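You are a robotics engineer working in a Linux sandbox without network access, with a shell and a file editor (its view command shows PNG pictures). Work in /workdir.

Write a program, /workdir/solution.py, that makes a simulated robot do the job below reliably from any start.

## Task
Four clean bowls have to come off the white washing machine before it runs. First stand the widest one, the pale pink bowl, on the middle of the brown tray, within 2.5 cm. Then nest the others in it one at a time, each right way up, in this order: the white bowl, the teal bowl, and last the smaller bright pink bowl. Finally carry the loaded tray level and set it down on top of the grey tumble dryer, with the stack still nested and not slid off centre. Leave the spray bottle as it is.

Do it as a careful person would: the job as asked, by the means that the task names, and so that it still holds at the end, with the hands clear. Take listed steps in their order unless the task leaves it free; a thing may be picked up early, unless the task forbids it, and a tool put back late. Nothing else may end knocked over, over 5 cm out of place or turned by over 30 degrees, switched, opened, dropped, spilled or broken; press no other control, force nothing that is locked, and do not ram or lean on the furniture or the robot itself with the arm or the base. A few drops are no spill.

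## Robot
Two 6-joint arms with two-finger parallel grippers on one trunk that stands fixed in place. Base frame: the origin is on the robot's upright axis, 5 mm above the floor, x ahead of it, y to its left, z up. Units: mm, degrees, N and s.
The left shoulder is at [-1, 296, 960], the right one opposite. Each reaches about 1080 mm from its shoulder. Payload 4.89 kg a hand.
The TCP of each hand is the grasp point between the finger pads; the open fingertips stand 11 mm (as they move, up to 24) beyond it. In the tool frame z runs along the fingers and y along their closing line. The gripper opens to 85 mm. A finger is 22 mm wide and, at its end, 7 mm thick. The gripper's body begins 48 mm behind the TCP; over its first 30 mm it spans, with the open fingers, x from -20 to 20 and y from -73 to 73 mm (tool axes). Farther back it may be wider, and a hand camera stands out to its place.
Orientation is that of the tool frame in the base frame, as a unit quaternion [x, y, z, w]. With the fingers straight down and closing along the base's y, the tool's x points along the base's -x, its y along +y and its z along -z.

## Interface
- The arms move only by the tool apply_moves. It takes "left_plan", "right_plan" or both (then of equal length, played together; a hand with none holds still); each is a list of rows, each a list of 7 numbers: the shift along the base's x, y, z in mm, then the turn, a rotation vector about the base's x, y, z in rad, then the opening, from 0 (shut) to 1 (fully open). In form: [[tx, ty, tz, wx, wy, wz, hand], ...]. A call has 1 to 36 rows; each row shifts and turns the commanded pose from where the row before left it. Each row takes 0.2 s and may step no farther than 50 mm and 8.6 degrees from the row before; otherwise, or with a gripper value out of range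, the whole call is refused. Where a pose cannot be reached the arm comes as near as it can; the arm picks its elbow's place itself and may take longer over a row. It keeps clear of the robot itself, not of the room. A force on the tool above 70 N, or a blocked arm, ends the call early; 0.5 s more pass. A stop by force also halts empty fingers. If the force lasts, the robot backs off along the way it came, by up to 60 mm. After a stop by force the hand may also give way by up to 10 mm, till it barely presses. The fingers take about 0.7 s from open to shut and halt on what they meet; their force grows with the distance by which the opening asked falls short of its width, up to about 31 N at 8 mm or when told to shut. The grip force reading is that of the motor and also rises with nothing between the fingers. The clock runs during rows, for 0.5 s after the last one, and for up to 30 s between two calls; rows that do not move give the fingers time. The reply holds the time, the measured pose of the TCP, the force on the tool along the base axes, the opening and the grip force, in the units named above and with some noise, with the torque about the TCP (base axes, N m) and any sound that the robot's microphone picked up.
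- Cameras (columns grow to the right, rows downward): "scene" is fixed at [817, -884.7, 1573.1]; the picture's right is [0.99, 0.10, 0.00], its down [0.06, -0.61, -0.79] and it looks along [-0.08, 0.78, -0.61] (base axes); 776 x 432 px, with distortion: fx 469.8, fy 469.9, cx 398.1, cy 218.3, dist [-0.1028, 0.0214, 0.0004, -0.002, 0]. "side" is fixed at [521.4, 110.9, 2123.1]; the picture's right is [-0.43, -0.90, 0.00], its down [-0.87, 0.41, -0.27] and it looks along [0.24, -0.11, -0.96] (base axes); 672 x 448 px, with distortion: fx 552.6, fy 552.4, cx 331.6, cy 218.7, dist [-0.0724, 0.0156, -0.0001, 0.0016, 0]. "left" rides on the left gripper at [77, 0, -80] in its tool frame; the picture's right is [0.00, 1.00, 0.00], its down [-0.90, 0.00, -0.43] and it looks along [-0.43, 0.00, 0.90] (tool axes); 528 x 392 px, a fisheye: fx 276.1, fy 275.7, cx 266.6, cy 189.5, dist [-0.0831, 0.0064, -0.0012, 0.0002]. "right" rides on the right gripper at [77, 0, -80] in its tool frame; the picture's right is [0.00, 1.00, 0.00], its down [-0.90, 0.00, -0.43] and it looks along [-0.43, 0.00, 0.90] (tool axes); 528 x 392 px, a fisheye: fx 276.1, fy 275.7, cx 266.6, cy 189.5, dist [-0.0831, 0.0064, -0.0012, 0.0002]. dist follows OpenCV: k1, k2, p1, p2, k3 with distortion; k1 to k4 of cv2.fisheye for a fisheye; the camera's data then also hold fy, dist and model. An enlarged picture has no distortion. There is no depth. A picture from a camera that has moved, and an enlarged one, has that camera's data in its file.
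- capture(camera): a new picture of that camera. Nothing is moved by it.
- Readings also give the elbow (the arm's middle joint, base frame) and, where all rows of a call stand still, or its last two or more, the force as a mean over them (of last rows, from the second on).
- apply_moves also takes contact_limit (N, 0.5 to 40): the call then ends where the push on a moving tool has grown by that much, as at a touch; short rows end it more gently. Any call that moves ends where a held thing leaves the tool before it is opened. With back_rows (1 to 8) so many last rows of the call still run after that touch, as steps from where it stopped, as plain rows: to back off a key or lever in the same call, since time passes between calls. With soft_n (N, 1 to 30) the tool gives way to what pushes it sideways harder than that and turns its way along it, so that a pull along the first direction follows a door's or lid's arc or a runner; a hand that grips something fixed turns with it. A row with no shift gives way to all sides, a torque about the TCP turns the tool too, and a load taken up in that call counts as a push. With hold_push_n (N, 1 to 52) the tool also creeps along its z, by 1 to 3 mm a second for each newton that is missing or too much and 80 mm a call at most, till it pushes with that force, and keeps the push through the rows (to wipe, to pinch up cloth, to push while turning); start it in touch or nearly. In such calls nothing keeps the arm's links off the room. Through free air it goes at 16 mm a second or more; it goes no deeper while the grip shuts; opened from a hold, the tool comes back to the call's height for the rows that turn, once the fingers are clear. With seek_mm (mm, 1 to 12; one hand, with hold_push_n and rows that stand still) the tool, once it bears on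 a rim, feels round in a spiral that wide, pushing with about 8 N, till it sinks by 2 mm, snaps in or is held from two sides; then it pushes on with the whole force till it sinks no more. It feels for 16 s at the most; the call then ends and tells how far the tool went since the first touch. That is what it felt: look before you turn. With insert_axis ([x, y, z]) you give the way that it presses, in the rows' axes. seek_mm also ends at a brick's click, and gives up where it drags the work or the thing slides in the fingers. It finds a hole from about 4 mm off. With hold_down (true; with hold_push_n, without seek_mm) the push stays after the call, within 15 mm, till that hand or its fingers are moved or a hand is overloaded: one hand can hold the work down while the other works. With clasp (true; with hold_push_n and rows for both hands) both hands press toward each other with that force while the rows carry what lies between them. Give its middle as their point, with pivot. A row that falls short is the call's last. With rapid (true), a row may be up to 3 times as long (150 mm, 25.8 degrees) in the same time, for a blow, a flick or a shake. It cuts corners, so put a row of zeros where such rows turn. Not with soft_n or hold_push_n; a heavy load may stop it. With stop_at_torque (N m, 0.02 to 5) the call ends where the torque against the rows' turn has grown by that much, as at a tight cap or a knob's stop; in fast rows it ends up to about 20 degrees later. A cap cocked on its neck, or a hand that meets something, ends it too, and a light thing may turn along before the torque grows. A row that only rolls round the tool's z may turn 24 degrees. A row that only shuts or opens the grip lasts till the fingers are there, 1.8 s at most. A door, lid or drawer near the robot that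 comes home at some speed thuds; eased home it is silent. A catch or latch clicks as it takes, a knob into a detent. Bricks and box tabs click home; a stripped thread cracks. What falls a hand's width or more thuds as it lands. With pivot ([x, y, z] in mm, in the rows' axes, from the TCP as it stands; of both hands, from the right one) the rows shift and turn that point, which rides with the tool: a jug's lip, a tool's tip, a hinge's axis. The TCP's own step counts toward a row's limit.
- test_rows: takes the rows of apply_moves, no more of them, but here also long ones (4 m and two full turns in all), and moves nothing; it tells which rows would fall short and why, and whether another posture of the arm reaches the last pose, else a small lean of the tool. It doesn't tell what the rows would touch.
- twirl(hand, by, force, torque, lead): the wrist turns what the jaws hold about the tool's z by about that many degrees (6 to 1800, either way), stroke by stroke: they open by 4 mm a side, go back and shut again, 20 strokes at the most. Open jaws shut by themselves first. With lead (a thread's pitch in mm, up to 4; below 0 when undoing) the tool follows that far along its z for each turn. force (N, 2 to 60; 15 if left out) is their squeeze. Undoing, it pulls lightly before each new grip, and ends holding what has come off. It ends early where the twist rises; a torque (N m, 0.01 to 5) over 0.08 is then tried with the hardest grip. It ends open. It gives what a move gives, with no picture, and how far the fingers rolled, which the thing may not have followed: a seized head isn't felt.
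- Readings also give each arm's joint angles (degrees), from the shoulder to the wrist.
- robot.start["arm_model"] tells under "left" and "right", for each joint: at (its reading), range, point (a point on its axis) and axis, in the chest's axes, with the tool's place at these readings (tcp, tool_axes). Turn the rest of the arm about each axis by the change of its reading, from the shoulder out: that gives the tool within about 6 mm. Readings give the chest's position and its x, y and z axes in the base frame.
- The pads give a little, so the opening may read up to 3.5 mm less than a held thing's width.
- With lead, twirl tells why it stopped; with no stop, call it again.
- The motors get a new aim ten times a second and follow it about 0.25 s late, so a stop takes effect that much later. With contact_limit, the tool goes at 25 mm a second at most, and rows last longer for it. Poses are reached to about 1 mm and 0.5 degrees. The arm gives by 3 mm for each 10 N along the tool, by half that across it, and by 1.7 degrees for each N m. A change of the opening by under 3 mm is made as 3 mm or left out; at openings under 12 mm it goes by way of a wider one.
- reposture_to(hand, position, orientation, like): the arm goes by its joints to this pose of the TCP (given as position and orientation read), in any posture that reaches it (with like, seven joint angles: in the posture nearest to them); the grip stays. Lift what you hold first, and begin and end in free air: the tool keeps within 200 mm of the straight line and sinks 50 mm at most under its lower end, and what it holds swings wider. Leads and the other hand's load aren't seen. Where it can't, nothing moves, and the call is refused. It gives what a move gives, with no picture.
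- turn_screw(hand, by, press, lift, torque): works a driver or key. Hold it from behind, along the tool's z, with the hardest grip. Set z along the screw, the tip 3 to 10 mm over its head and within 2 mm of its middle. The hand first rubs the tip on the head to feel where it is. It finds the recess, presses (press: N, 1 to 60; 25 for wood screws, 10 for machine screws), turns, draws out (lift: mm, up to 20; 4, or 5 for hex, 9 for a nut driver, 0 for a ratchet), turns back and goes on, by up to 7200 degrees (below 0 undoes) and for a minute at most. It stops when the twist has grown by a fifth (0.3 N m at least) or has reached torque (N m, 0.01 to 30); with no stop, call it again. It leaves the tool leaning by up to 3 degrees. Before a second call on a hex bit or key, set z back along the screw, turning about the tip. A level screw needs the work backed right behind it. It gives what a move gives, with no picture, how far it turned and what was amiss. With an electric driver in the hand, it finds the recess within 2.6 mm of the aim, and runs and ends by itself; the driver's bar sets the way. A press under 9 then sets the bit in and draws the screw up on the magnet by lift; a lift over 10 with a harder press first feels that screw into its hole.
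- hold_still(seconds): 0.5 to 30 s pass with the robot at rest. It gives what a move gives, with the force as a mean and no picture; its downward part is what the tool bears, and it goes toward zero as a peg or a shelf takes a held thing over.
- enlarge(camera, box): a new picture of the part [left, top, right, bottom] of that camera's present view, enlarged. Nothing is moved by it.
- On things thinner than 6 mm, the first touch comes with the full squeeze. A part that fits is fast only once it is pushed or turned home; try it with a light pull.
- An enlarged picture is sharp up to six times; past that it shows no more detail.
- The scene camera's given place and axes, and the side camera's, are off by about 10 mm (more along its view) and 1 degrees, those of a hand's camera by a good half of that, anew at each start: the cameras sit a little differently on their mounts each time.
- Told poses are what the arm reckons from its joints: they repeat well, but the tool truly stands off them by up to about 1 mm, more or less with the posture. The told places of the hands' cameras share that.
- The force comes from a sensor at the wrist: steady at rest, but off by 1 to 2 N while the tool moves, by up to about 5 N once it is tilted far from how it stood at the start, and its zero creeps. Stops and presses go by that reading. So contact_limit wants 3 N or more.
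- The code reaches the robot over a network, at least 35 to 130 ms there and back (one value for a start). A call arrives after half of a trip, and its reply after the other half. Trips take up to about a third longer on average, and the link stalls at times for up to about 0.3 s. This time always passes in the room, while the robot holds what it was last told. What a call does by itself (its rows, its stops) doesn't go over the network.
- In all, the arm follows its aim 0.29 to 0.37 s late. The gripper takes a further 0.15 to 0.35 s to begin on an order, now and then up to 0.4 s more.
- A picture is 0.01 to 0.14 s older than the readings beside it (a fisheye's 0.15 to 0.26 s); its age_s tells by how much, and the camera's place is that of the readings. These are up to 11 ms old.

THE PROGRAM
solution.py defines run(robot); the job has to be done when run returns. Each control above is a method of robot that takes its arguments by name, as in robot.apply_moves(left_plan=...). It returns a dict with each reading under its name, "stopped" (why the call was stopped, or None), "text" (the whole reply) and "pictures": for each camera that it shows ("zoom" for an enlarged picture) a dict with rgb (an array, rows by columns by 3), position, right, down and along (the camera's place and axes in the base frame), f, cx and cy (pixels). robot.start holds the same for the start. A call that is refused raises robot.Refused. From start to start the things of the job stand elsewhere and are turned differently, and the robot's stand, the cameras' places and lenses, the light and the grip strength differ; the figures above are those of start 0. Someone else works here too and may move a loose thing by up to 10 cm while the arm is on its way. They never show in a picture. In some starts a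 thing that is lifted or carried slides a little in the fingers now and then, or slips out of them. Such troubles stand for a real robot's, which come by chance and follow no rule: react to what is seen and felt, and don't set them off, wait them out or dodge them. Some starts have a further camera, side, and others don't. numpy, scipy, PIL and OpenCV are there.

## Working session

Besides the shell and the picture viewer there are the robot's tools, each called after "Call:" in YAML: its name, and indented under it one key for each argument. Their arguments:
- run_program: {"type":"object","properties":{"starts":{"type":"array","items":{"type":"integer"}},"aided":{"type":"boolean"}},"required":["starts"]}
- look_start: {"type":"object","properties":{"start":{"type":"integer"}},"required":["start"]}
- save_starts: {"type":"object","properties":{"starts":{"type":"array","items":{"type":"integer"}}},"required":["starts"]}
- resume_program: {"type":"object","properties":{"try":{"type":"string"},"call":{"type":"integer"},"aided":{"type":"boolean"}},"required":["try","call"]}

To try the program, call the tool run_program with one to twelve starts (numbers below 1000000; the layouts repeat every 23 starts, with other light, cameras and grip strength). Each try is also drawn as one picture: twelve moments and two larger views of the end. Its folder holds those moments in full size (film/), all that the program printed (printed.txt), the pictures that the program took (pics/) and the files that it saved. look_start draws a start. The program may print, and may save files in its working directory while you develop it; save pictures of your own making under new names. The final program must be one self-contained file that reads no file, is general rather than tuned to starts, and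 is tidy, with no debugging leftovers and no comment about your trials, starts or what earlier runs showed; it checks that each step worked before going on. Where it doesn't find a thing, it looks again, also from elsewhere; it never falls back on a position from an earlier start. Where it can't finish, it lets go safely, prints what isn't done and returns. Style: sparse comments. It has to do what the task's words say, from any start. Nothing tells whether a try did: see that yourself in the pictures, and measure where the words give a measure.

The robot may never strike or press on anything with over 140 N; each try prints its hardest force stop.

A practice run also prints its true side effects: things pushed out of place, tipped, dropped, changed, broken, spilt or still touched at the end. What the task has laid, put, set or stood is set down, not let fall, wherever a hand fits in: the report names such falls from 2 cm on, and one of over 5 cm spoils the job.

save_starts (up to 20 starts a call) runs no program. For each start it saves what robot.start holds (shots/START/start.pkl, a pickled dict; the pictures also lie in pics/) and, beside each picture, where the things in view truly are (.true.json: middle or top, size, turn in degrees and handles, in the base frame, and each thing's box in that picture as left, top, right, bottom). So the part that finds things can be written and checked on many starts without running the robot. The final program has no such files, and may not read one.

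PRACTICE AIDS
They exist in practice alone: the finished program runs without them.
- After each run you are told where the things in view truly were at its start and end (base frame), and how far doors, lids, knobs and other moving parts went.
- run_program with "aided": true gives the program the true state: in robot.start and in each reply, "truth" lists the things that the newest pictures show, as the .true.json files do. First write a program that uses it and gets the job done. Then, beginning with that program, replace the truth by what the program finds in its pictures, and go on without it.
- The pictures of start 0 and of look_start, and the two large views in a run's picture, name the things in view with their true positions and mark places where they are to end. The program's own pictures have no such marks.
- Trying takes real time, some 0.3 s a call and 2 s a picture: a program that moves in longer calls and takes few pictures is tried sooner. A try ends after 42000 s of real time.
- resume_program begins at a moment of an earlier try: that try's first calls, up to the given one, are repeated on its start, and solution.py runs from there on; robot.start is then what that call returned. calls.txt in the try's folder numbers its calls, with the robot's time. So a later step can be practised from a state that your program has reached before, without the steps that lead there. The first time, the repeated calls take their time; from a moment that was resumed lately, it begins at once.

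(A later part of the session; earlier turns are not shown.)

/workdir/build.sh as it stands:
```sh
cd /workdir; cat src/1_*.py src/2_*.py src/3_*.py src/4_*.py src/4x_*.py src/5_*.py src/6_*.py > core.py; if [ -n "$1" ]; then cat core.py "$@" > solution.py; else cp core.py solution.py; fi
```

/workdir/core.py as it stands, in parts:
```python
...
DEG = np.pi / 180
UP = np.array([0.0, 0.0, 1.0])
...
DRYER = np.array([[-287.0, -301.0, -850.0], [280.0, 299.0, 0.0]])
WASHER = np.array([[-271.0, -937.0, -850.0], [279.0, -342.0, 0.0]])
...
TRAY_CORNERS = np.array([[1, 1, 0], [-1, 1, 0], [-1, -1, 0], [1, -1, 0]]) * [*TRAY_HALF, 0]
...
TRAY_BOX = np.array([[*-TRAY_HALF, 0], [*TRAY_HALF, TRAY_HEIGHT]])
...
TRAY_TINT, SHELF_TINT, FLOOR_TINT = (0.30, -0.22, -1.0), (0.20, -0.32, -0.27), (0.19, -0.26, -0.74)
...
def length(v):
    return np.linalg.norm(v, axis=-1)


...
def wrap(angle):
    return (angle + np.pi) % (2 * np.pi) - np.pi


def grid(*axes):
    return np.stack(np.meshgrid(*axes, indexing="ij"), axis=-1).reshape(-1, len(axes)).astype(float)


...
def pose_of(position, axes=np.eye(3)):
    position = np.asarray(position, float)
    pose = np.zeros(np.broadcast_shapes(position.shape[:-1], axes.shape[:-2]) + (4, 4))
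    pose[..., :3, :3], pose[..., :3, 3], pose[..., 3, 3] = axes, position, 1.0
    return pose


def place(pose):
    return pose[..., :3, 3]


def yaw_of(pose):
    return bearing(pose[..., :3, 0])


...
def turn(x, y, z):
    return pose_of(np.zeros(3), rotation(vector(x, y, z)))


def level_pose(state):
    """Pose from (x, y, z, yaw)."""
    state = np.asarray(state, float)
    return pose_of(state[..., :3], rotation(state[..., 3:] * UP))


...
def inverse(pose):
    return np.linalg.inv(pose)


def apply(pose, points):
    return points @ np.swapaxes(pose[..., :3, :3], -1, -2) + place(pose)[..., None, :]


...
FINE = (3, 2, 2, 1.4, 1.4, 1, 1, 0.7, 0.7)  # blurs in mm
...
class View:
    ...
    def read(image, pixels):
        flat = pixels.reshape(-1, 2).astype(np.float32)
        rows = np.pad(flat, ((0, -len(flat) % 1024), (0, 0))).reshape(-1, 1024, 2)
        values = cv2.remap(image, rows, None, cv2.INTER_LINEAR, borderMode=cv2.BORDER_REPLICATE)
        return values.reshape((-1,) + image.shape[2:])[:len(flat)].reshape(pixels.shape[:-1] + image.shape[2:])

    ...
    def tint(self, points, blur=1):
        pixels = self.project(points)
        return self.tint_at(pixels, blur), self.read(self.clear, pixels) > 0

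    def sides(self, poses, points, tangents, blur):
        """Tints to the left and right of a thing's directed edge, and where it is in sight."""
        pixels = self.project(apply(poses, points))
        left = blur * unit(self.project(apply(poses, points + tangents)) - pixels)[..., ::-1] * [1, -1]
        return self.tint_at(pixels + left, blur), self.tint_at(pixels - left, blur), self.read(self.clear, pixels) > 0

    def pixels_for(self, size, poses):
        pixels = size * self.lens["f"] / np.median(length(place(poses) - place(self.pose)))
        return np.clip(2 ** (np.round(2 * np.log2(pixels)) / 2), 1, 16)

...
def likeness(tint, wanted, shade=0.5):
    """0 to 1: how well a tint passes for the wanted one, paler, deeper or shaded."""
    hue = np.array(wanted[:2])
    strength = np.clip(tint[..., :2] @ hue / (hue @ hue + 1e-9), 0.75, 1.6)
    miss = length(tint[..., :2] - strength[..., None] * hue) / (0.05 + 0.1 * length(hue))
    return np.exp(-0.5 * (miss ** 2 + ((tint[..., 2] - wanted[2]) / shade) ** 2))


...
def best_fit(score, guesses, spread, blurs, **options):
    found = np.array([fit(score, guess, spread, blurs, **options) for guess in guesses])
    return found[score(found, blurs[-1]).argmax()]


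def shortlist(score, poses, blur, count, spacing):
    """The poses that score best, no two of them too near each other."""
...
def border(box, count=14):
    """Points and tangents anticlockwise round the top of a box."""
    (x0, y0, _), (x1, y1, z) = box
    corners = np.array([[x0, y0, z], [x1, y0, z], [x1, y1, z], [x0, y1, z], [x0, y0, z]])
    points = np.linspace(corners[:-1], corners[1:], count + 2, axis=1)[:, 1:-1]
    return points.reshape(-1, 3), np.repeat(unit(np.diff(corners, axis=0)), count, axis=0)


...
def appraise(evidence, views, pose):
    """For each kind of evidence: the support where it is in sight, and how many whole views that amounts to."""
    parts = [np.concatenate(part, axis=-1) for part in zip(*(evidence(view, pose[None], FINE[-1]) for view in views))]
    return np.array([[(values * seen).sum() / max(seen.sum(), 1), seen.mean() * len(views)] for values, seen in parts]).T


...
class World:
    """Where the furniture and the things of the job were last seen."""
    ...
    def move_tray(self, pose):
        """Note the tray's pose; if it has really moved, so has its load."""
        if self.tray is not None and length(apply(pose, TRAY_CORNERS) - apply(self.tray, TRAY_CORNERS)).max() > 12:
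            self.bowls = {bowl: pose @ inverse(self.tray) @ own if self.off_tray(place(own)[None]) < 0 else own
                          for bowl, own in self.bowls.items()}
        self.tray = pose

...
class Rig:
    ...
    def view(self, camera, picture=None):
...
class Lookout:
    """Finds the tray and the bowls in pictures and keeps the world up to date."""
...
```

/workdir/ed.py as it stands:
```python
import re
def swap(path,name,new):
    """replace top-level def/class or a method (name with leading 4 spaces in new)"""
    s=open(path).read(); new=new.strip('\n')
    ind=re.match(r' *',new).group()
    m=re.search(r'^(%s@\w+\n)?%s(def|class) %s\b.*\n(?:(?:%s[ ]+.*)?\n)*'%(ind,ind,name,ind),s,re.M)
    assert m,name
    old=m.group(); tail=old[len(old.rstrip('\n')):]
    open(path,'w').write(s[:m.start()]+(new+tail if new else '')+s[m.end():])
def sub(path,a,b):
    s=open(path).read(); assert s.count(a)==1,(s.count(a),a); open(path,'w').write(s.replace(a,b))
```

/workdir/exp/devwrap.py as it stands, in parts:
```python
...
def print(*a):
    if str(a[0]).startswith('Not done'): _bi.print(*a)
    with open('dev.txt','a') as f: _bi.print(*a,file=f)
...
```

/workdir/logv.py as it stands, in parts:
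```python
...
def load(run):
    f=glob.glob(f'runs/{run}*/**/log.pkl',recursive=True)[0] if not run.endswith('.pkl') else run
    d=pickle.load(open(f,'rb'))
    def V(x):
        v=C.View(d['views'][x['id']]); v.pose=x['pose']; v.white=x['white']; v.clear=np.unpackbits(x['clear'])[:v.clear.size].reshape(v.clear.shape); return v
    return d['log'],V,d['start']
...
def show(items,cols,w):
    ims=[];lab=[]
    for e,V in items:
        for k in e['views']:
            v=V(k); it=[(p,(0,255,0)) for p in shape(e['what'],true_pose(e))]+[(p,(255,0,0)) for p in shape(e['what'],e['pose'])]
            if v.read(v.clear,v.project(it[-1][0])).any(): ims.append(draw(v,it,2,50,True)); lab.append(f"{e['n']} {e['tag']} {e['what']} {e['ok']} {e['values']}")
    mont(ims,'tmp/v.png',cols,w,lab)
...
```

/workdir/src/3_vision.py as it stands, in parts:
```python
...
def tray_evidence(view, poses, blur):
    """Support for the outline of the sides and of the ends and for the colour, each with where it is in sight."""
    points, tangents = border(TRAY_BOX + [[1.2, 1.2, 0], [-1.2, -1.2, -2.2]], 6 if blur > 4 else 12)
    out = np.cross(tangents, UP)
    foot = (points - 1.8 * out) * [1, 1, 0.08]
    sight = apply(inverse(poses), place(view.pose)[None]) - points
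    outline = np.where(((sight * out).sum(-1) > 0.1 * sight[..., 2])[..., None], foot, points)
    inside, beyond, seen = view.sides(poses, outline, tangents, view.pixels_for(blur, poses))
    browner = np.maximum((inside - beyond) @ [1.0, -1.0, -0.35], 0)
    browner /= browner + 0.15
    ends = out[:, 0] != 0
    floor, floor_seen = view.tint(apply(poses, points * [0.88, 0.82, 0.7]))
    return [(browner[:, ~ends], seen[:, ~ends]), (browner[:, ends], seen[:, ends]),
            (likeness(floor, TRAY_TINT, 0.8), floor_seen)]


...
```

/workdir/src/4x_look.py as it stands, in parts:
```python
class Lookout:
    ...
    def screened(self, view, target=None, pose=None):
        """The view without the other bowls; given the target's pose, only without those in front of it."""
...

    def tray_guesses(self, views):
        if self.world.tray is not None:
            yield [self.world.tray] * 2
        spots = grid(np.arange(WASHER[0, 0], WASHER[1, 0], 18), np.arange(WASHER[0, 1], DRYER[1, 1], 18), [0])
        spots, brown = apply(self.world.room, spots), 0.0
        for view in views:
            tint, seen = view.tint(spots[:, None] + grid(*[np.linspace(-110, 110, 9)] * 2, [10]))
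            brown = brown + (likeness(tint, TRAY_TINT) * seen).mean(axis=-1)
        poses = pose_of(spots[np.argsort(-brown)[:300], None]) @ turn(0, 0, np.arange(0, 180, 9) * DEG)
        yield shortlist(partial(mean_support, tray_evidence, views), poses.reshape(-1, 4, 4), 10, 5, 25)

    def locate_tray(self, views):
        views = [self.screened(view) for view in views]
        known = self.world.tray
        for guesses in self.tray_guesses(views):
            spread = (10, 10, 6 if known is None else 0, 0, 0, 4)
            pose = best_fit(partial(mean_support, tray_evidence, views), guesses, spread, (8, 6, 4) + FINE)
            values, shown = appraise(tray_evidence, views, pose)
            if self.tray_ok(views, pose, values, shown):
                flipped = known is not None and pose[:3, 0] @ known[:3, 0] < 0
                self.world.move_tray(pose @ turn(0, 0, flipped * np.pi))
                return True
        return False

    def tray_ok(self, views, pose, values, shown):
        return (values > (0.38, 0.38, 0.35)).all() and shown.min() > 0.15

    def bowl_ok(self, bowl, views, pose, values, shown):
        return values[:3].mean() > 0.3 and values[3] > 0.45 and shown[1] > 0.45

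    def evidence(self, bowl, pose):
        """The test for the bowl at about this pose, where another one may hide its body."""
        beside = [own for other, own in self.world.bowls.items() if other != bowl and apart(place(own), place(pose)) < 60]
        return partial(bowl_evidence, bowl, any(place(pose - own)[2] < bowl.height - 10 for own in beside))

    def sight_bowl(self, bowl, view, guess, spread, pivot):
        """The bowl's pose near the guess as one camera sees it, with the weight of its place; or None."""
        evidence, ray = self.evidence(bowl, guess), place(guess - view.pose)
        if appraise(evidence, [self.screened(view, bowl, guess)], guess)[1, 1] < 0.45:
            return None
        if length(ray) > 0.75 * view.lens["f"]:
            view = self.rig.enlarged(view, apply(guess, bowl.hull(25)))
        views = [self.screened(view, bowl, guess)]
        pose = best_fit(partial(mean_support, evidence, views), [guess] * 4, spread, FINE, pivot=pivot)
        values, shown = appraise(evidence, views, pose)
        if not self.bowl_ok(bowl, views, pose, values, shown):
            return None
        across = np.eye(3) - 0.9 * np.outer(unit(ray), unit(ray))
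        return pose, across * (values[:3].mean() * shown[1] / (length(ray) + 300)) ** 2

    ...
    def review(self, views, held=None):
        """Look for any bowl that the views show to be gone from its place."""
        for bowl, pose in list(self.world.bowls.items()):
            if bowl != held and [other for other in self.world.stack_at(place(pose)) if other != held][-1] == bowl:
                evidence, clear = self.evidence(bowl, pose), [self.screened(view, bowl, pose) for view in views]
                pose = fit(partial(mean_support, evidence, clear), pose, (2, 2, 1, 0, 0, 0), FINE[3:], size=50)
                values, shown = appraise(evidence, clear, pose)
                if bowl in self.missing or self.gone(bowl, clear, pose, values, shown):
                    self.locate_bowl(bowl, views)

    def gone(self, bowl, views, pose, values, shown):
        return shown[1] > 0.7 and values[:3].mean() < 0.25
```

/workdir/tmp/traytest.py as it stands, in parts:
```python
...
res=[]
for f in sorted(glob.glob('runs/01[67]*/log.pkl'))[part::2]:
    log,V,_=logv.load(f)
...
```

```bash
cd /workdir && cat > tmp/traytest2.py <<'EOF'
import sys,glob,numpy as np
sys.path.insert(0,'.')
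import core as C, logv
from core import *
part=int(sys.argv[1])
def make(cap,wt=0.35):
    def ev(view, poses, blur):
        points, tangents = border(TRAY_BOX + [[1.2, 1.2, 0], [-1.2, -1.2, -2.2]], 6 if blur > 4 else 12)
        out = np.cross(tangents, UP)
        foot = (points - 1.8 * out) * [1, 1, 0.08]
        sight = apply(inverse(poses), place(view.pose)[None]) - points
        outline = np.where(((sight * out).sum(-1) > 0.1 * sight[..., 2])[..., None], foot, points)
        inside, beyond, seen = view.sides(poses, outline, tangents, view.pixels_for(blur, poses))
        browner = np.maximum(np.clip(inside - beyond,-cap,cap) @ [1.0, -1.0, -wt], 0)
        browner /= browner + 0.15
        ends = out[:, 0] != 0
        floor, floor_seen = view.tint(apply(poses, points * [0.88, 0.82, 0.7]))
        return [(browner[:, ~ends], seen[:, ~ends]), (browner[:, ends], seen[:, ends]),
                (likeness(floor, TRAY_TINT, 0.8), floor_seen)]
    return ev
rng=np.random.default_rng(1); res={}
for f in sorted(glob.glob('runs/01[678]*/log.pkl')+glob.glob('runs/023*/log.pkl'))[part::2]:
    log,V,_=logv.load(f); seen=set()
    for e in log:
        if e['what']!='tray' or e['n'] in seen or e['tag']=='survey': continue
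        seen.add(e['n'])
        if e['tag']!='take_tray' and rng.random()>0.25 and '023_start42' not in f: continue
        views=[V(k) for k in e['views']]; true=e['true'].copy(); true[2,3]=e['pose'][2,3]; row=[]
        for cap in (9,0.6,0.35,0.2):
            ev=make(cap); C.RNG=np.random.default_rng(0)
            p=best_fit(partial(mean_support,ev,views),[true]*2,(10,10,0,0,0,4),(8,6,4)+FINE)
            v,s=appraise(ev,views,p); err=length(apply(p,TRAY_CORNERS)-apply(true,TRAY_CORNERS)).max()
            ok=(v>(0.38,0.38,0.35)).all() and s.min()>0.15
            res.setdefault(cap,[]).append((ok,err,*v)); row.append((ok,err,v))
        if any(not ok or err>6 for ok,err,v in row): print(f[5:-8],e['n'],e['tag'],' | '.join('%d %.1f %s'%(ok,err,v[:2]) for ok,err,v in row),flush=True)
for cap,r in res.items():
    r=np.array(r); print(cap,len(r),'ok %.3f'%r[:,0].mean(),np.percentile(r[r[:,0]>0,1],[50,90,99,100]),np.percentile(r[:,2:4],[2,10,50],axis=0).T.ravel())
EOF
export OMP_NUM_THREADS=1 OPENBLAS_NUM_THREADS=1; (python tmp/traytest2.py 0 > tmp/t0.txt 2>&1 & python tmp/traytest2.py 1 > tmp/t1.txt 2>&1; wait); cat tmp/t0.txt tmp/t1.txt | cut -c1-170
```

```text
016_start21 124 put 1 7.6 [0.56 0.66] | 1 7.7 [0.56 0.66] | 1 7.4 [0.55 0.63] | 1 7.7 [0.51 0.6 ]
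016_start21 150 seek 1 6.0 [0.57 0.52] | 1 6.0 [0.57 0.51] | 1 6.2 [0.55 0.5 ] | 1 6.3 [0.52 0.48]
016_start21 160 put 1 5.9 [0.6  0.48] | 1 5.9 [0.59 0.47] | 1 5.9 [0.57 0.46] | 1 6.2 [0.53 0.44]
016_start21 164 put 1 6.1 [0.52 0.55] | 1 6.4 [0.52 0.54] | 1 6.3 [0.49 0.52] | 1 5.7 [0.47 0.5 ]
016_start3 76 pick 1 5.6 [0.56 0.65] | 1 5.5 [0.55 0.65] | 1 5.9 [0.54 0.63] | 1 6.0 [0.52 0.59]
016_start3 105 pick 1 7.3 [0.42 0.51] | 1 7.6 [0.42 0.51] | 1 7.5 [0.42 0.5 ] | 1 7.7 [0.41 0.47]
016_start6 81 put 1 5.0 [0.38 0.6 ] | 0 5.5 [0.38 0.61] | 1 4.2 [0.39 0.58] | 0 9.3 [0.29 0.56]
016_start6 134 take_tray 1 2.8 [0.44 0.39] | 1 2.8 [0.44 0.39] | 1 2.8 [0.42 0.39] | 0 2.9 [0.39 0.38]
017_start15 24 pick 1 11.1 [0.49 0.7 ] | 1 11.1 [0.48 0.69] | 1 11.3 [0.48 0.66] | 1 11.4 [0.46 0.62]
017_start15 31 put 1 5.9 [0.57 0.73] | 1 6.2 [0.56 0.7 ] | 1 6.4 [0.55 0.66] | 1 6.4 [0.53 0.62]
017_start19 32 put 1 9.4 [0.59 0.68] | 1 9.4 [0.59 0.68] | 1 9.6 [0.57 0.64] | 1 9.5 [0.52 0.61]
017_start19 144 take_tray 1 2.8 [0.58 0.65] | 0 7.5 [0.58 0.3 ] | 0 7.0 [0.58 0.31] | 0 7.0 [0.56 0.3 ]
017_start19 158 take_tray 0 7.9 [0.6  0.33] | 0 8.0 [0.6  0.33] | 0 8.0 [0.6  0.33] | 0 8.0 [0.57 0.32]
017_start19 174 take_tray 0 7.6 [0.6  0.32] | 0 7.5 [0.6  0.32] | 0 7.6 [0.6  0.32] | 0 7.7 [0.58 0.31]
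023_start42 25 pick 1 7.9 [0.53 0.71] | 1 7.8 [0.53 0.7 ] | 1 7.9 [0.53 0.67] | 1 7.7 [0.49 0.64]
023_start42 32 put 1 7.0 [0.52 0.71] | 1 7.1 [0.52 0.71] | 1 7.3 [0.52 0.68] | 1 7.2 [0.48 0.64]
023_start42 167 take_tray 1 9.0 [0.52 0.38] | 0 8.8 [0.52 0.35] | 0 8.7 [0.49 0.31] | 1 2.8 [0.44 0.45]
023_start42 171 seek 1 7.9 [0.51 0.48] | 1 7.6 [0.51 0.46] | 1 2.2 [0.46 0.5 ] | 1 3.5 [0.44 0.5 ]
023_start42 173 seek 1 7.8 [0.53 0.46] | 1 7.6 [0.53 0.45] | 1 7.5 [0.51 0.41] | 1 3.7 [0.44 0.5 ]
023_start42 178 take_tray 1 11.3 [0.46 0.4 ] | 0 11.2 [0.45 0.36] | 0 11.2 [0.43 0.33] | 0 11.3 [0.4 0.3]
023_start42 187 seek 1 8.3 [0.49 0.5 ] | 1 7.9 [0.5  0.49] | 1 3.9 [0.46 0.5 ] | 1 3.9 [0.43 0.49]
023_start42 189 seek 1 8.9 [0.49 0.51] | 1 8.7 [0.49 0.49] | 1 3.9 [0.46 0.5 ] | 1 3.5 [0.43 0.49]
023_start42 194 take_tray 1 11.1 [0.46 0.39] | 0 7.9 [0.47 0.35] | 0 7.9 [0.44 0.31] | 0 11.2 [0.4  0.29]
9 149 ok 0.987 [ 2.22  5.95 11.11 11.35] [0.44 0.52 0.68 0.39 0.51 0.69]
0.6 149 ok 0.953 [ 2.26  5.83  9.12 11.12] [0.44 0.52 0.67 0.35 0.5  0.69]
0.35 149 ok 0.960 [ 2.3   4.94  8.87 11.26] [0.42 0.49 0.65 0.32 0.5  0.66]
0.2 149 ok 0.953 [ 2.23  4.44  8.77 11.4 ] [0.4  0.46 0.62 0.31 0.49 0.62]
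016_start22 30 put 1 5.9 [0.64 0.66] | 1 5.7 [0.64 0.66] | 1 5.4 [0.63 0.64] | 1 8.3 [0.58 0.6 ]
016_start4 115 seek 1 6.7 [0.51 0.48] | 1 6.0 [0.51 0.48] | 1 6.9 [0.48 0.47] | 1 5.8 [0.45 0.45]
016_start7 113 put 1 6.1 [0.56 0.55] | 1 6.1 [0.56 0.55] | 1 6.9 [0.56 0.52] | 1 6.8 [0.53 0.49]
018_start98 103 put 1 8.2 [0.47 0.65] | 1 8.3 [0.47 0.64] | 1 8.3 [0.47 0.62] | 1 8.4 [0.46 0.58]
9 126 ok 1.000 [2.15 3.83 6.56 8.22] [0.5  0.59 0.71 0.46 0.56 0.7 ]
0.6 126 ok 1.000 [2.16 3.81 6.08 8.28] [0.5  0.58 0.7  0.48 0.56 0.69]
0.35 126 ok 1.000 [2.18 3.84 6.88 8.32] [0.48 0.56 0.67 0.46 0.55 0.67]
0.2 126 ok 1.000 [2.11 3.91 7.88 8.42] [0.45 0.53 0.64 0.44 0.51 0.63]
```

```bash
cd /workdir && python - <<'EOF'
s=open('tmp/traytest2.py').read()
s=s.replace("browner = np.maximum(np.clip(inside - beyond,-cap,cap) @ [1.0, -1.0, -wt], 0)\n        browner /= browner + 0.15",
"""browner = np.maximum((inside - beyond) @ [1.0, -1.0, -wt], 0)
        if cap==1: browner = np.minimum(browner, np.maximum(inside[..., 0] - inside[..., 1] - 0.1, 0))
        if cap==2: browner *= np.clip(inside[..., 0] / TRAY_TINT[0], 0, 1)
        browner /= browner + 0.15
        if cap==3: browner *= np.clip(inside[..., 0] / 0.15, 0, 1)""").replace("(9,0.6,0.35,0.2)","(0,1,2,3)")
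open('tmp/traytest3.py','w').write(s)
EOF
export OMP_NUM_THREADS=1 OPENBLAS_NUM_THREADS=1; (python tmp/traytest3.py 0 > tmp/t0.txt 2>&1 & python tmp/traytest3.py 1 > tmp/t1.txt 2>&1; wait); cat tmp/t0.txt tmp/t1.txt | cut -c1-170
```

```text
016_start13 134 take_tray 1 2.2 [0.54 0.55] | 0 0.7 [0.32 0.58] | 1 2.6 [0.43 0.54] | 0 0.9 [0.37 0.59]
016_start21 58 put 1 2.8 [0.55 0.57] | 0 3.9 [0.38 0.58] | 0 4.4 [0.31 0.57] | 0 4.4 [0.35 0.57]
016_start21 124 put 1 7.6 [0.56 0.66] | 1 9.9 [0.47 0.6 ] | 1 7.7 [0.43 0.65] | 1 9.4 [0.53 0.62]
016_start21 150 seek 1 6.0 [0.57 0.52] | 0 7.7 [0.33 0.53] | 0 7.4 [0.37 0.52] | 1 8.6 [0.46 0.5 ]
016_start21 160 put 1 5.9 [0.6  0.48] | 1 7.4 [0.4  0.46] | 1 7.2 [0.43 0.47] | 1 6.5 [0.51 0.46]
016_start21 164 put 1 6.1 [0.52 0.55] | 1 6.9 [0.39 0.54] | 1 6.8 [0.41 0.53] | 1 6.8 [0.46 0.55]
016_start21 184 take_tray 1 4.4 [0.49 0.57] | 0 4.4 [0.31 0.56] | 0 3.7 [0.34 0.52] | 0 3.9 [0.36 0.57]
016_start3 76 pick 1 5.6 [0.56 0.65] | 1 6.4 [0.52 0.56] | 1 5.9 [0.52 0.52] | 1 5.7 [0.53 0.62]
016_start3 105 pick 1 7.3 [0.42 0.51] | 0 9.5 [0.35 0.3 ] | 0 8.2 [0.3  0.32] | 0 8.6 [0.37 0.4 ]
016_start3 134 take_tray 1 1.4 [0.6  0.62] | 0 5.1 [0.33 0.55] | 1 1.6 [0.47 0.59] | 1 2.7 [0.5  0.56]
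016_start6 35 put 1 1.4 [0.69 0.46] | 1 4.3 [0.62 0.39] | 0 4.1 [0.62 0.37] | 1 4.1 [0.67 0.46]
016_start6 48 pick 1 5.7 [0.57 0.67] | 1 6.8 [0.49 0.47] | 1 6.4 [0.46 0.46] | 1 8.1 [0.5 0.6]
016_start6 81 put 1 5.0 [0.38 0.6 ] | 0 6.9 [0.29 0.45] | 0 5.8 [0.28 0.4 ] | 0 6.1 [0.35 0.5 ]
016_start6 98 seek 1 4.4 [0.42 0.48] | 0 7.4 [0.35 0.33] | 0 4.1 [0.31 0.36] | 0 5.4 [0.35 0.41]
016_start6 134 take_tray 1 2.8 [0.44 0.39] | 0 4.3 [0.31 0.27] | 0 4.4 [0.35 0.22] | 0 4.5 [0.41 0.28]
017_start10 94 put 1 2.1 [0.73 0.56] | 1 5.4 [0.6  0.38] | 0 4.1 [0.64 0.37] | 1 3.8 [0.71 0.48]
017_start15 24 pick 1 11.1 [0.49 0.7 ] | 1 4.8 [0.46 0.49] | 1 3.7 [0.41 0.6 ] | 1 4.6 [0.49 0.65]
017_start15 31 put 1 5.9 [0.57 0.73] | 1 5.3 [0.48 0.49] | 1 7.3 [0.46 0.57] | 1 6.8 [0.52 0.68]
017_start15 124 put 1 4.2 [0.68 0.61] | 0 5.7 [0.54 0.35] | 1 4.3 [0.53 0.4 ] | 1 4.1 [0.61 0.48]
017_start19 32 put 1 9.4 [0.59 0.68] | 1 8.3 [0.48 0.53] | 1 10.3 [0.39 0.55] | 1 9.2 [0.49 0.59]
017_start19 158 take_tray 0 7.9 [0.6  0.33] | 1 1.4 [0.53 0.62] | 1 2.6 [0.5  0.66] | 1 2.7 [0.59 0.67]
017_start19 174 take_tray 0 7.6 [0.6  0.32] | 1 1.0 [0.54 0.62] | 1 2.2 [0.51 0.66] | 1 2.4 [0.59 0.67]
017_start19 188 take_tray 1 0.7 [0.61 0.5 ] | 1 1.4 [0.55 0.45] | 0 1.3 [0.53 0.38] | 1 1.3 [0.59 0.49]
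023_start176 86 pick 1 3.7 [0.71 0.75] | 1 6.7 [0.47 0.59] | 1 4.5 [0.53 0.65] | 1 4.9 [0.61 0.72]
023_start42 25 pick 1 7.9 [0.53 0.71] | 1 6.8 [0.43 0.55] | 1 6.5 [0.41 0.57] | 1 7.0 [0.49 0.61]
023_start42 32 put 1 7.0 [0.52 0.71] | 1 6.5 [0.42 0.55] | 1 6.2 [0.4  0.58] | 1 6.1 [0.47 0.63]
023_start42 167 take_tray 1 9.0 [0.52 0.38] | 1 2.6 [0.47 0.46] | 1 2.6 [0.44 0.4 ] | 1 2.6 [0.49 0.47]
023_start42 171 seek 1 7.9 [0.51 0.48] | 1 2.8 [0.48 0.48] | 1 2.4 [0.47 0.42] | 1 2.2 [0.49 0.51]
023_start42 173 seek 1 7.8 [0.53 0.46] | 1 3.6 [0.47 0.48] | 1 2.4 [0.47 0.43] | 1 3.0 [0.49 0.51]
023_start42 178 take_tray 1 11.3 [0.46 0.4 ] | 1 3.0 [0.4  0.43] | 0 3.7 [0.37 0.28] | 0 4.0 [0.41 0.32]
023_start42 187 seek 1 8.3 [0.49 0.5 ] | 1 3.2 [0.46 0.48] | 1 3.8 [0.46 0.42] | 1 3.9 [0.49 0.5 ]
023_start42 189 seek 1 8.9 [0.49 0.51] | 1 3.3 [0.46 0.49] | 1 3.1 [0.46 0.42] | 1 2.2 [0.47 0.51]
023_start42 194 take_tray 1 11.1 [0.46 0.39] | 1 1.5 [0.4  0.46] | 0 2.9 [0.4  0.27] | 0 3.1 [0.45 0.31]
0 149 ok 0.987 [ 2.22  5.95 11.11 11.35] [0.44 0.52 0.68 0.39 0.51 0.69]
1 149 ok 0.933 [2.37 5.19 7.95 9.94] [0.32 0.42 0.6  0.34 0.46 0.58]
2 149 ok 0.919 [ 2.23  4.32  7.56 10.33] [0.31 0.41 0.62 0.32 0.42 0.6 ]
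3 149 ok 0.940 [2.22 4.63 8.97 9.45] [0.36 0.47 0.67 0.39 0.5  0.66]
016_start15 119 put 1 4.0 [0.71 0.57] | 0 4.1 [0.63 0.31] | 1 4.0 [0.64 0.38] | 1 3.9 [0.72 0.46]
016_start19 58 put 1 2.8 [0.64 0.48] | 0 3.2 [0.6  0.37] | 1 3.0 [0.61 0.39] | 1 3.6 [0.66 0.45]
016_start22 30 put 1 5.9 [0.64 0.66] | 1 7.6 [0.48 0.52] | 1 5.3 [0.54 0.56] | 1 7.6 [0.55 0.59]
016_start22 124 pick 1 1.2 [0.77 0.62] | 0 1.5 [0.68 0.33] | 1 1.2 [0.73 0.38] | 1 1.0 [0.76 0.43]
016_start22 154 take_tray 1 0.4 [0.57 0.47] | 1 1.5 [0.47 0.4 ] | 0 1.4 [0.4  0.27] | 0 1.3 [0.49 0.33]
016_start4 115 seek 1 6.7 [0.51 0.48] | 0 3.6 [0.51 0.28] | 0 6.5 [0.51 0.36] | 0 4.1 [0.52 0.29]
016_start4 143 put 1 1.7 [0.68 0.41] | 0 2.3 [0.64 0.35] | 0 3.2 [0.67 0.34] | 1 2.0 [0.66 0.43]
016_start7 113 put 1 6.1 [0.56 0.55] | 0 6.9 [0.53 0.32] | 0 5.8 [0.53 0.35] | 1 5.8 [0.54 0.42]
017_start18 147 take_tray 1 3.6 [0.47 0.64] | 0 4.2 [0.34 0.59] | 0 4.0 [0.36 0.62] | 1 4.0 [0.39 0.64]
018_start92 122 put 1 3.0 [0.64 0.57] | 0 4.8 [0.62 0.35] | 0 4.2 [0.64 0.36] | 1 2.2 [0.62 0.42]
018_start98 103 put 1 8.2 [0.47 0.65] | 1 3.6 [0.44 0.49] | 1 3.2 [0.46 0.48] | 1 3.4 [0.52 0.55]
023_start51 156 take_tray 1 2.2 [0.49 0.55] | 0 3.1 [0.31 0.29] | 0 2.3 [0.33 0.29] | 0 2.0 [0.36 0.35]
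0 126 ok 1.000 [2.15 3.83 6.56 8.22] [0.5  0.59 0.71 0.46 0.56 0.7 ]
1 126 ok 0.929 [2.22 3.68 5.84 7.59] [0.43 0.48 0.63 0.32 0.42 0.6 ]
2 126 ok 0.944 [2.09 3.46 5.13 5.52] [0.42 0.52 0.64 0.35 0.42 0.63]
3 126 ok 0.976 [2.06 3.79 5.76 7.62] [0.47 0.56 0.69 0.38 0.48 0.68]
```

```bash
cd /workdir && python - <<'EOF'
s=open('tmp/traytest3.py').read()
s=s.replace("if cap==1: browner = np.minimum(browner, np.maximum(inside[..., 0] - inside[..., 1] - 0.1, 0))","if cap==1: browner *= np.clip(inside[..., 0] / 0.2, 0.25, 1)")
s=s.replace("if cap==2: browner *= np.clip(inside[..., 0] / TRAY_TINT[0], 0, 1)","if cap==2: browner *= np.clip(inside[..., 0] / 0.15, 0.3, 1.5)")
s=s.replace("np.clip(inside[..., 0] / 0.15, 0, 1)","np.clip(inside[..., 0] / 0.15, 0.6, 1)")
open('tmp/traytest4.py','w').write(s)
EOF
export OMP_NUM_THREADS=1 OPENBLAS_NUM_THREADS=1; (python tmp/traytest4.py 0 > tmp/t0.txt 2>&1 & python tmp/traytest4.py 1 > tmp/t1.txt 2>&1; wait); cat tmp/t0.txt tmp/t1.txt | cut -c1-170
```

```text
016_start21 58 put 1 2.8 [0.55 0.57] | 0 4.4 [0.38 0.58] | 1 4.2 [0.43 0.63] | 1 4.3 [0.47 0.63]
016_start21 124 put 1 7.6 [0.56 0.66] | 1 7.8 [0.5  0.66] | 1 7.7 [0.56 0.72] | 1 9.8 [0.53 0.63]
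016_start21 150 seek 1 6.0 [0.57 0.52] | 1 7.0 [0.44 0.52] | 1 7.6 [0.5 0.6] | 1 8.3 [0.52 0.5 ]
016_start21 160 put 1 5.9 [0.6  0.48] | 1 6.7 [0.5  0.47] | 1 7.3 [0.58 0.5 ] | 1 6.5 [0.57 0.47]
016_start21 164 put 1 6.1 [0.52 0.55] | 1 6.6 [0.47 0.55] | 1 6.7 [0.52 0.61] | 1 6.8 [0.5  0.55]
016_start21 184 take_tray 1 4.4 [0.49 0.57] | 0 3.9 [0.37 0.56] | 1 3.5 [0.43 0.64] | 1 4.2 [0.4  0.56]
016_start3 76 pick 1 5.6 [0.56 0.65] | 1 6.1 [0.54 0.6 ] | 1 6.0 [0.6  0.67] | 1 5.7 [0.54 0.63]
016_start3 105 pick 1 7.3 [0.42 0.51] | 0 8.2 [0.35 0.39] | 1 7.9 [0.41 0.45] | 0 8.6 [0.37 0.44]
016_start6 48 pick 1 5.7 [0.57 0.67] | 1 6.1 [0.51 0.56] | 1 6.1 [0.58 0.62] | 1 8.1 [0.5 0.6]
016_start6 81 put 1 5.0 [0.38 0.6 ] | 0 5.9 [0.33 0.48] | 1 6.1 [0.38 0.55] | 0 6.2 [0.36 0.5 ]
016_start6 98 seek 1 4.4 [0.42 0.48] | 0 4.2 [0.35 0.41] | 1 4.2 [0.4  0.46] | 1 5.3 [0.38 0.4 ]
016_start6 134 take_tray 1 2.8 [0.44 0.39] | 0 4.2 [0.4  0.29] | 0 4.3 [0.45 0.33] | 0 4.3 [0.41 0.33]
017_start15 24 pick 1 11.1 [0.49 0.7 ] | 1 4.6 [0.47 0.66] | 1 4.8 [0.53 0.72] | 1 4.7 [0.49 0.65]
017_start15 31 put 1 5.9 [0.57 0.73] | 1 6.7 [0.51 0.67] | 1 6.7 [0.57 0.73] | 1 6.8 [0.52 0.68]
017_start19 32 put 1 9.4 [0.59 0.68] | 1 8.9 [0.46 0.61] | 1 9.5 [0.54 0.68] | 1 9.1 [0.49 0.61]
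017_start19 158 take_tray 0 7.9 [0.6  0.33] | 1 2.7 [0.57 0.67] | 1 2.9 [0.65 0.74] | 1 2.6 [0.59 0.67]
017_start19 174 take_tray 0 7.6 [0.6  0.32] | 1 2.3 [0.57 0.67] | 1 2.2 [0.64 0.73] | 1 2.4 [0.59 0.67]
023_start42 25 pick 1 7.9 [0.53 0.71] | 1 6.5 [0.47 0.63] | 1 6.6 [0.52 0.7 ] | 1 6.9 [0.49 0.62]
023_start42 32 put 1 7.0 [0.52 0.71] | 1 6.6 [0.46 0.64] | 1 6.7 [0.51 0.71] | 1 6.0 [0.48 0.64]
023_start42 167 take_tray 1 9.0 [0.52 0.38] | 1 2.6 [0.49 0.45] | 1 2.6 [0.55 0.53] | 1 2.6 [0.49 0.47]
023_start42 171 seek 1 7.9 [0.51 0.48] | 1 2.3 [0.47 0.49] | 1 2.8 [0.54 0.56] | 1 2.2 [0.49 0.51]
023_start42 173 seek 1 7.8 [0.53 0.46] | 1 2.3 [0.49 0.49] | 1 3.8 [0.55 0.56] | 1 3.0 [0.49 0.51]
023_start42 178 take_tray 1 11.3 [0.46 0.4 ] | 0 4.0 [0.41 0.31] | 0 3.8 [0.47 0.35] | 0 4.1 [0.42 0.32]
023_start42 187 seek 1 8.3 [0.49 0.5 ] | 1 3.9 [0.49 0.48] | 1 4.0 [0.54 0.55] | 1 3.9 [0.49 0.5 ]
023_start42 189 seek 1 8.9 [0.49 0.51] | 1 2.2 [0.47 0.49] | 1 3.2 [0.53 0.56] | 1 2.2 [0.47 0.51]
023_start42 194 take_tray 1 11.1 [0.46 0.39] | 0 3.1 [0.44 0.31] | 0 3.1 [0.51 0.35] | 0 3.1 [0.45 0.31]
0 149 ok 0.987 [ 2.22  5.95 11.11 11.35] [0.44 0.52 0.68 0.39 0.51 0.69]
1 149 ok 0.946 [2.26 4.56 7.46 8.92] [0.37 0.47 0.66 0.39 0.49 0.65]
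2 149 ok 0.980 [2.49 4.71 7.77 9.49] [0.43 0.53 0.73 0.44 0.56 0.72]
3 149 ok 0.966 [2.22 4.7  8.79 9.81] [0.38 0.48 0.67 0.4  0.51 0.66]
016_start22 30 put 1 5.9 [0.64 0.66] | 1 5.5 [0.59 0.59] | 1 5.5 [0.66 0.66] | 1 7.8 [0.56 0.6 ]
016_start22 154 take_tray 1 0.4 [0.57 0.47] | 0 1.2 [0.47 0.34] | 1 1.3 [0.54 0.39] | 0 1.8 [0.47 0.36]
016_start4 115 seek 1 6.7 [0.51 0.48] | 1 6.6 [0.51 0.41] | 1 5.3 [0.56 0.45] | 1 6.5 [0.52 0.44]
016_start7 113 put 1 6.1 [0.56 0.55] | 1 6.7 [0.56 0.42] | 1 6.4 [0.63 0.46] | 1 6.5 [0.56 0.47]
018_start98 103 put 1 8.2 [0.47 0.65] | 1 3.2 [0.51 0.55] | 1 3.0 [0.57 0.62] | 1 8.1 [0.43 0.56]
023_start51 156 take_tray 1 2.2 [0.49 0.55] | 0 2.1 [0.39 0.36] | 1 2.4 [0.4  0.42] | 1 1.7 [0.41 0.42]
0 126 ok 1.000 [2.15 3.83 6.56 8.22] [0.5  0.59 0.71 0.46 0.56 0.7 ]
1 126 ok 0.984 [2.14 3.68 6.4  6.68] [0.47 0.57 0.68 0.41 0.46 0.67]
2 126 ok 1.000 [2.13 3.76 5.54 6.41] [0.53 0.62 0.75 0.44 0.53 0.75]
3 126 ok 0.992 [2.04 3.76 7.46 8.12] [0.45 0.57 0.69 0.43 0.5  0.68]
```

```bash
cd /workdir && python - <<'EOF'
from ed import *
sub('src/3_vision.py',"    browner = np.maximum((inside - beyond) @ [1.0, -1.0, -0.35], 0)\n","    browner = np.maximum((inside - beyond) @ [1.0, -1.0, -0.35], 0) * np.clip(inside[..., 0] / 0.15, 0.3, 1.5)\n")
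sub('src/4x_look.py',"(0.38, 0.38, 0.35)","(0.38, 0.32, 0.35)")
sub('tmp/traytest.py',"sorted(glob.glob('runs/01[67]*/log.pkl'))","sorted(glob.glob('runs/01[678]*/log.pkl')+glob.glob('runs/023*/log.pkl'))")
EOF
sh build.sh exp/devwrap.py
export OMP_NUM_THREADS=1 OPENBLAS_NUM_THREADS=1; (python tmp/traytest.py moved 0 > tmp/t0.txt 2>&1 & python tmp/traytest.py moved 1 > tmp/t1.txt 2>&1; wait); cat tmp/t0.txt tmp/t1.txt | cut -c1-170
```

```text
016_start18 30 put True 17.2 d 86 [0.43 0.57 0.71 1.62 1.5  1.58]
016_start21 160 put True 7.1 d 41 [0.53 0.52 0.87 0.92 1.38 1.19]
016_start21 164 put True 7.6 d 50 [0.51 0.6  0.85 1.   1.54 1.19]
016_start3 115 put True 11.0 d 88 [0.34 0.53 0.71 1.17 0.71 0.9 ]
016_start3 121 put True 7.1 d 51 [0.38 0.41 0.82 1.29 1.33 1.17]
016_start6 75 pick False 115.5 d 92 [0.28 0.1  0.59 1.83 0.75 1.02]
016_start6 85 put True 7.8 d 88 [0.36 0.37 0.44 1.08 0.79 0.77]
016_start6 110 put True 7.1 d 56 [0.77 0.58 0.83 0.92 0.75 0.75]
016_start6 114 put True 262.7 d 38 [0.28 0.66 0.58 0.88 0.92 0.85]
016_start6 147 seek True 19.3 d 83 [0.37 0.36 0.85 1.42 1.62 1.44]
017_start15 147 take_tray True 44.4 d 60 [0.37 0.51 0.61 0.29 0.88 0.73]
017_start19 32 put True 9.7 d 51 [0.52 0.68 0.89 1.5  1.08 1.08]
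017_start19 174 take_tray True 7.4 d 74 [0.66 0.29 0.74 1.   0.62 0.77]
017_start8 126 put True 41.7 d 99 [0.56 0.47 0.63 0.79 0.5  0.56]
018_start109 135 pick True 62.5 d 86 [0.55 0.41 0.4  0.75 0.54 0.62]
018_start109 206 take_tray True 34.3 d 63 [0.28 0.59 0.6  0.5  0.96 0.75]
023_start176 130 put False 106.0 d 73 [0.35 0.41 0.51 0.88 0.96 0.94]
023_start42 92 put True 36.2 d 62 [0.7  0.55 0.61 0.54 0.38 0.27]
moved 159 ok 0.9874213836477987 [  2.85   6.71  52.39 262.73]
016_start19 21 pick True 11.2 d 37 [0.53 0.65 0.87 1.5  1.12 1.31]
016_start22 95 pick False 101.6 d 100 [0.47 0.26 0.16 0.75 0.75 0.54]
016_start22 101 put True 17.3 d 41 [0.62 0.4  0.73 0.92 0.54 0.58]
016_start4 41 seek True 18.8 d 59 [0.69 0.48 0.72 1.17 0.75 0.88]
018_start110 93 put False 88.2 d 86 [0.48 0.39 0.26 0.79 1.08 0.69]
018_start98 96 pick False 102.3 d 89 [0.46 0.5  0.61 1.   1.17 1.06]
023_start266 121 seek True 31.7 d 73 [0.75 0.33 0.8  1.17 1.12 1.02]
023_start51 156 take_tray True 14.0 d 89 [0.38 0.32 0.69 1.42 1.12 1.1 ]
moved 153 ok 0.9803921568627451 [ 2.4   5.31 18.02 31.65]
```

```bash
cd /workdir && python - <<'EOF'
from ed import *
swap('src/4x_look.py','tray_guesses','''
    def tray_guesses(self, views):
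        """Where it was, then also where the tops look brown; each lot with the support it must reach."""
        last = [] if self.world.tray is None else [self.world.tray] * 2
        if last:
            yield last, 0.52
        spots = grid(np.arange(WASHER[0, 0], WASHER[1, 0], 18), np.arange(WASHER[0, 1], DRYER[1, 1], 18), [0])
        spots, brown = apply(self.world.room, spots), 0.0
        for view in views:
            tint, seen = view.tint(spots[:, None] + grid(*[np.linspace(-110, 110, 9)] * 2, [10]))
            brown = brown + (likeness(tint, TRAY_TINT) * seen).mean(axis=-1)
        poses = pose_of(spots[np.argsort(-brown)[:300], None]) @ turn(0, 0, np.arange(0, 180, 9) * DEG)
        likely = shortlist(partial(mean_support, tray_evidence, views), poses.reshape(-1, 4, 4), 10, 5, 25)
        yield last + likely, (0.38, 0.32, 0.35)
''')
swap('src/4x_look.py','locate_tray','''
    def locate_tray(self, views):
        views = [self.screened(view) for view in views]
        known = self.world.tray
        for guesses, least in self.tray_guesses(views):
            spread = (10, 10, 6 if known is None else 0, 0, 0, 4)
            pose = best_fit(partial(mean_support, tray_evidence, views), guesses, spread, (8, 6, 4) + FINE)
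            values, shown = appraise(tray_evidence, views, pose)
            if (values > least).all() and shown.min() > 0.15:
                flipped = known is not None and pose[:3, 0] @ known[:3, 0] < 0
                self.world.move_tray(pose @ turn(0, 0, flipped * np.pi))
                return True
        return False
''')
s=open('src/4x_look.py').read()
a=s.index('    def tray_ok'); b=s.index('    def evidence')
s=s[:a]+s[b:]
s=s.replace("        if not self.bowl_ok(bowl, views, pose, values, shown):\n","        if values[:3].mean() < 0.3 or values[3] < 0.45 or shown[1] < 0.45:\n")
s=s.replace("if bowl in self.missing or self.gone(bowl, clear, pose, values, shown):","if bowl in self.missing or shown[1] > 0.7 and values[:3].mean() < 0.25:")
a=s.index('\n    def gone')
s=s[:a]+'\n\n'
open('src/4x_look.py','w').write(s)
EOF
sh build.sh
export OMP_NUM_THREADS=1 OPENBLAS_NUM_THREADS=1; (python tmp/traytest.py moved 0 > tmp/t0.txt 2>&1 & python tmp/traytest.py moved 1 > tmp/t1.txt 2>&1; wait); cat tmp/t0.txt tmp/t1.txt | cut -c1-170;  (python tmp/traytest.py same 0 > tmp/t0.txt 2>&1 & python tmp/traytest.py same 1 > tmp/t1.txt 2>&1; wait); cat tmp/t0.txt tmp/t1.txt | cut -c1-170
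```

```text
016_start13 134 take_tray False 90.4 d 88 [0.2  0.48 0.69 0.42 1.   0.65]
016_start18 30 put True 17.2 d 86 [0.43 0.57 0.71 1.62 1.5  1.58]
016_start21 160 put True 7.7 d 41 [0.58 0.48 0.86 0.88 1.38 1.19]
016_start3 115 put True 11.0 d 88 [0.34 0.53 0.71 1.17 0.71 0.9 ]
016_start3 121 put True 7.5 d 51 [0.37 0.41 0.83 1.29 1.33 1.17]
016_start6 75 pick False 115.5 d 92 [0.28 0.1  0.59 1.83 0.75 1.02]
016_start6 85 put True 7.9 d 88 [0.36 0.37 0.44 1.08 0.79 0.77]
016_start6 114 put True 262.8 d 38 [0.27 0.66 0.58 0.92 0.92 0.85]
017_start19 32 put True 9.4 d 51 [0.52 0.68 0.89 1.5  1.08 1.08]
023_start176 130 put False 106.0 d 73 [0.35 0.41 0.51 0.88 0.96 0.94]
moved 159 ok 0.9811320754716981 [  2.85   5.76  13.79 262.81]
016_start15 157 put True 7.3 d 84 [0.62 0.46 0.8  1.33 1.29 1.19]
016_start19 21 pick True 11.1 d 37 [0.53 0.65 0.87 1.5  1.12 1.31]
016_start22 95 pick False 101.6 d 100 [0.47 0.26 0.16 0.75 0.75 0.54]
016_start4 41 seek True 18.8 d 59 [0.69 0.47 0.72 1.17 0.75 0.88]
017_start18 91 put True 9.3 d 33 [0.6  0.63 0.79 1.   0.75 0.71]
018_start110 93 put False 88.2 d 86 [0.48 0.39 0.26 0.79 1.08 0.69]
018_start98 96 pick False 102.3 d 89 [0.46 0.5  0.61 1.   1.17 1.06]
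023_start51 156 take_tray True 11.3 d 89 [0.37 0.35 0.69 1.42 1.12 1.08]
moved 153 ok 0.9803921568627451 [ 2.32  5.31 11.22 18.78]
016_start18 30 put True 17.2 d 2 [0.43 0.57 0.71 1.62 1.5  1.58]
016_start21 124 put True 7.7 d 2 [0.56 0.72 0.83 0.75 1.12 0.69]
016_start21 160 put True 7.1 d 2 [0.52 0.53 0.87 0.92 1.38 1.15]
016_start3 115 put True 28.1 d 2 [0.39 0.42 0.78 1.21 0.92 0.96]
016_start6 54 put True 7.5 d 2 [0.73 0.63 0.84 0.79 0.54 0.62]
017_start19 25 pick True 10.1 d 2 [0.53 0.69 0.8  1.5  1.17 1.31]
018_start111 25 pick True 7.1 d 2 [0.5  0.76 0.79 1.5  1.12 1.29]
same 157 ok 1.0 [ 2.33  4.53 13.22 28.11]
016_start19 21 pick True 11.1 d 2 [0.53 0.65 0.87 1.5  1.12 1.31]
016_start19 27 put True 11.6 d 2 [0.55 0.67 0.9  1.5  1.08 1.08]
same 155 ok 1.0 [ 2.15  4.15  8.71 11.61]
```

```bash
cd /workdir && cat > tmp/trayshow.py <<'EOF'
import sys,numpy as np
sys.path.insert(0,'.')
import core as C, logv
items=[]
for run,n in [('016_start18',30),('016_start3',115),('016_start19',27),('016_start6',114)]:
    log,V,_=logv.load(run); masks={}
    for e in log:
        for k in e['views']: masks[k['id']]=masks.get(k['id'],0)|k['clear']
    e=[e for e in log if e['n']==n and e['what']=='tray'][0]
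    views=[V({**k,'clear':masks[k['id']]}) for k in e['views']]
    th=e['truth']; r=th['room']; z=e['pose'][2,3]
    w=C.World(C.level_pose([*r['top'][:2],z,(r['yaw']+90)*C.DEG]))
    true=e['true'].copy(); true[2,3]=z; w.tray=true
    for i,b in enumerate(C.BOWLS): w.bowls[b]=C.pose_of(np.add(th[i]['centre'],[0,0,b.height/2]))
    L=C.Lookout(None,w); sv=[L.screened(v) for v in views]; ok=L.locate_tray(views)
    print(run,C.place(w.tray-e['true']),C.wrap(C.yaw_of(w.tray)-C.yaw_of(true))/C.DEG,'logged',e['err'],C.appraise(C.tray_evidence,sv,true).ravel(),C.appraise(C.tray_evidence,sv,w.tray).ravel())
    items.append(({**e,'pose':w.tray,'views':[{**k,'clear':np.packbits(v.clear)} for k,v in zip(e['views'],sv)]},V))
logv.show(items,4,400)
EOF
python tmp/trayshow.py
```

```text
016_start18 [-7.6  14.32 -3.19] -0.5313657000477905 logged [ 0.1  -0.07 -3.19] [0.28 0.25 0.7  1.71 1.46 1.62] [0.43 0.57 0.71 1.62 1.5  1.58]
016_start3 [ 20.94 -17.42  -5.28] 0.47124714293452513 logged [ 5.53 -3.46 -5.28] [0.17 0.13 0.72 1.17 0.71 0.92] [0.41 0.53 0.79 1.12 0.79 0.83]
016_start19 [ 3.95  6.99 -3.41] -1.5783740423115413 logged [ 0.56  4.79 -3.41] [0.3  0.37 0.9  1.42 1.08 1.02] [0.54 0.64 0.88 1.46 1.08 1.08]
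016_start6 [-1.62 -0.52 -4.22] -0.07750495185154413 logged [ 0.52  0.63 -4.22] [0.74 0.23 0.75 0.67 0.88 0.98] [0.77 0.37 0.75 0.67 0.88 0.96]
```

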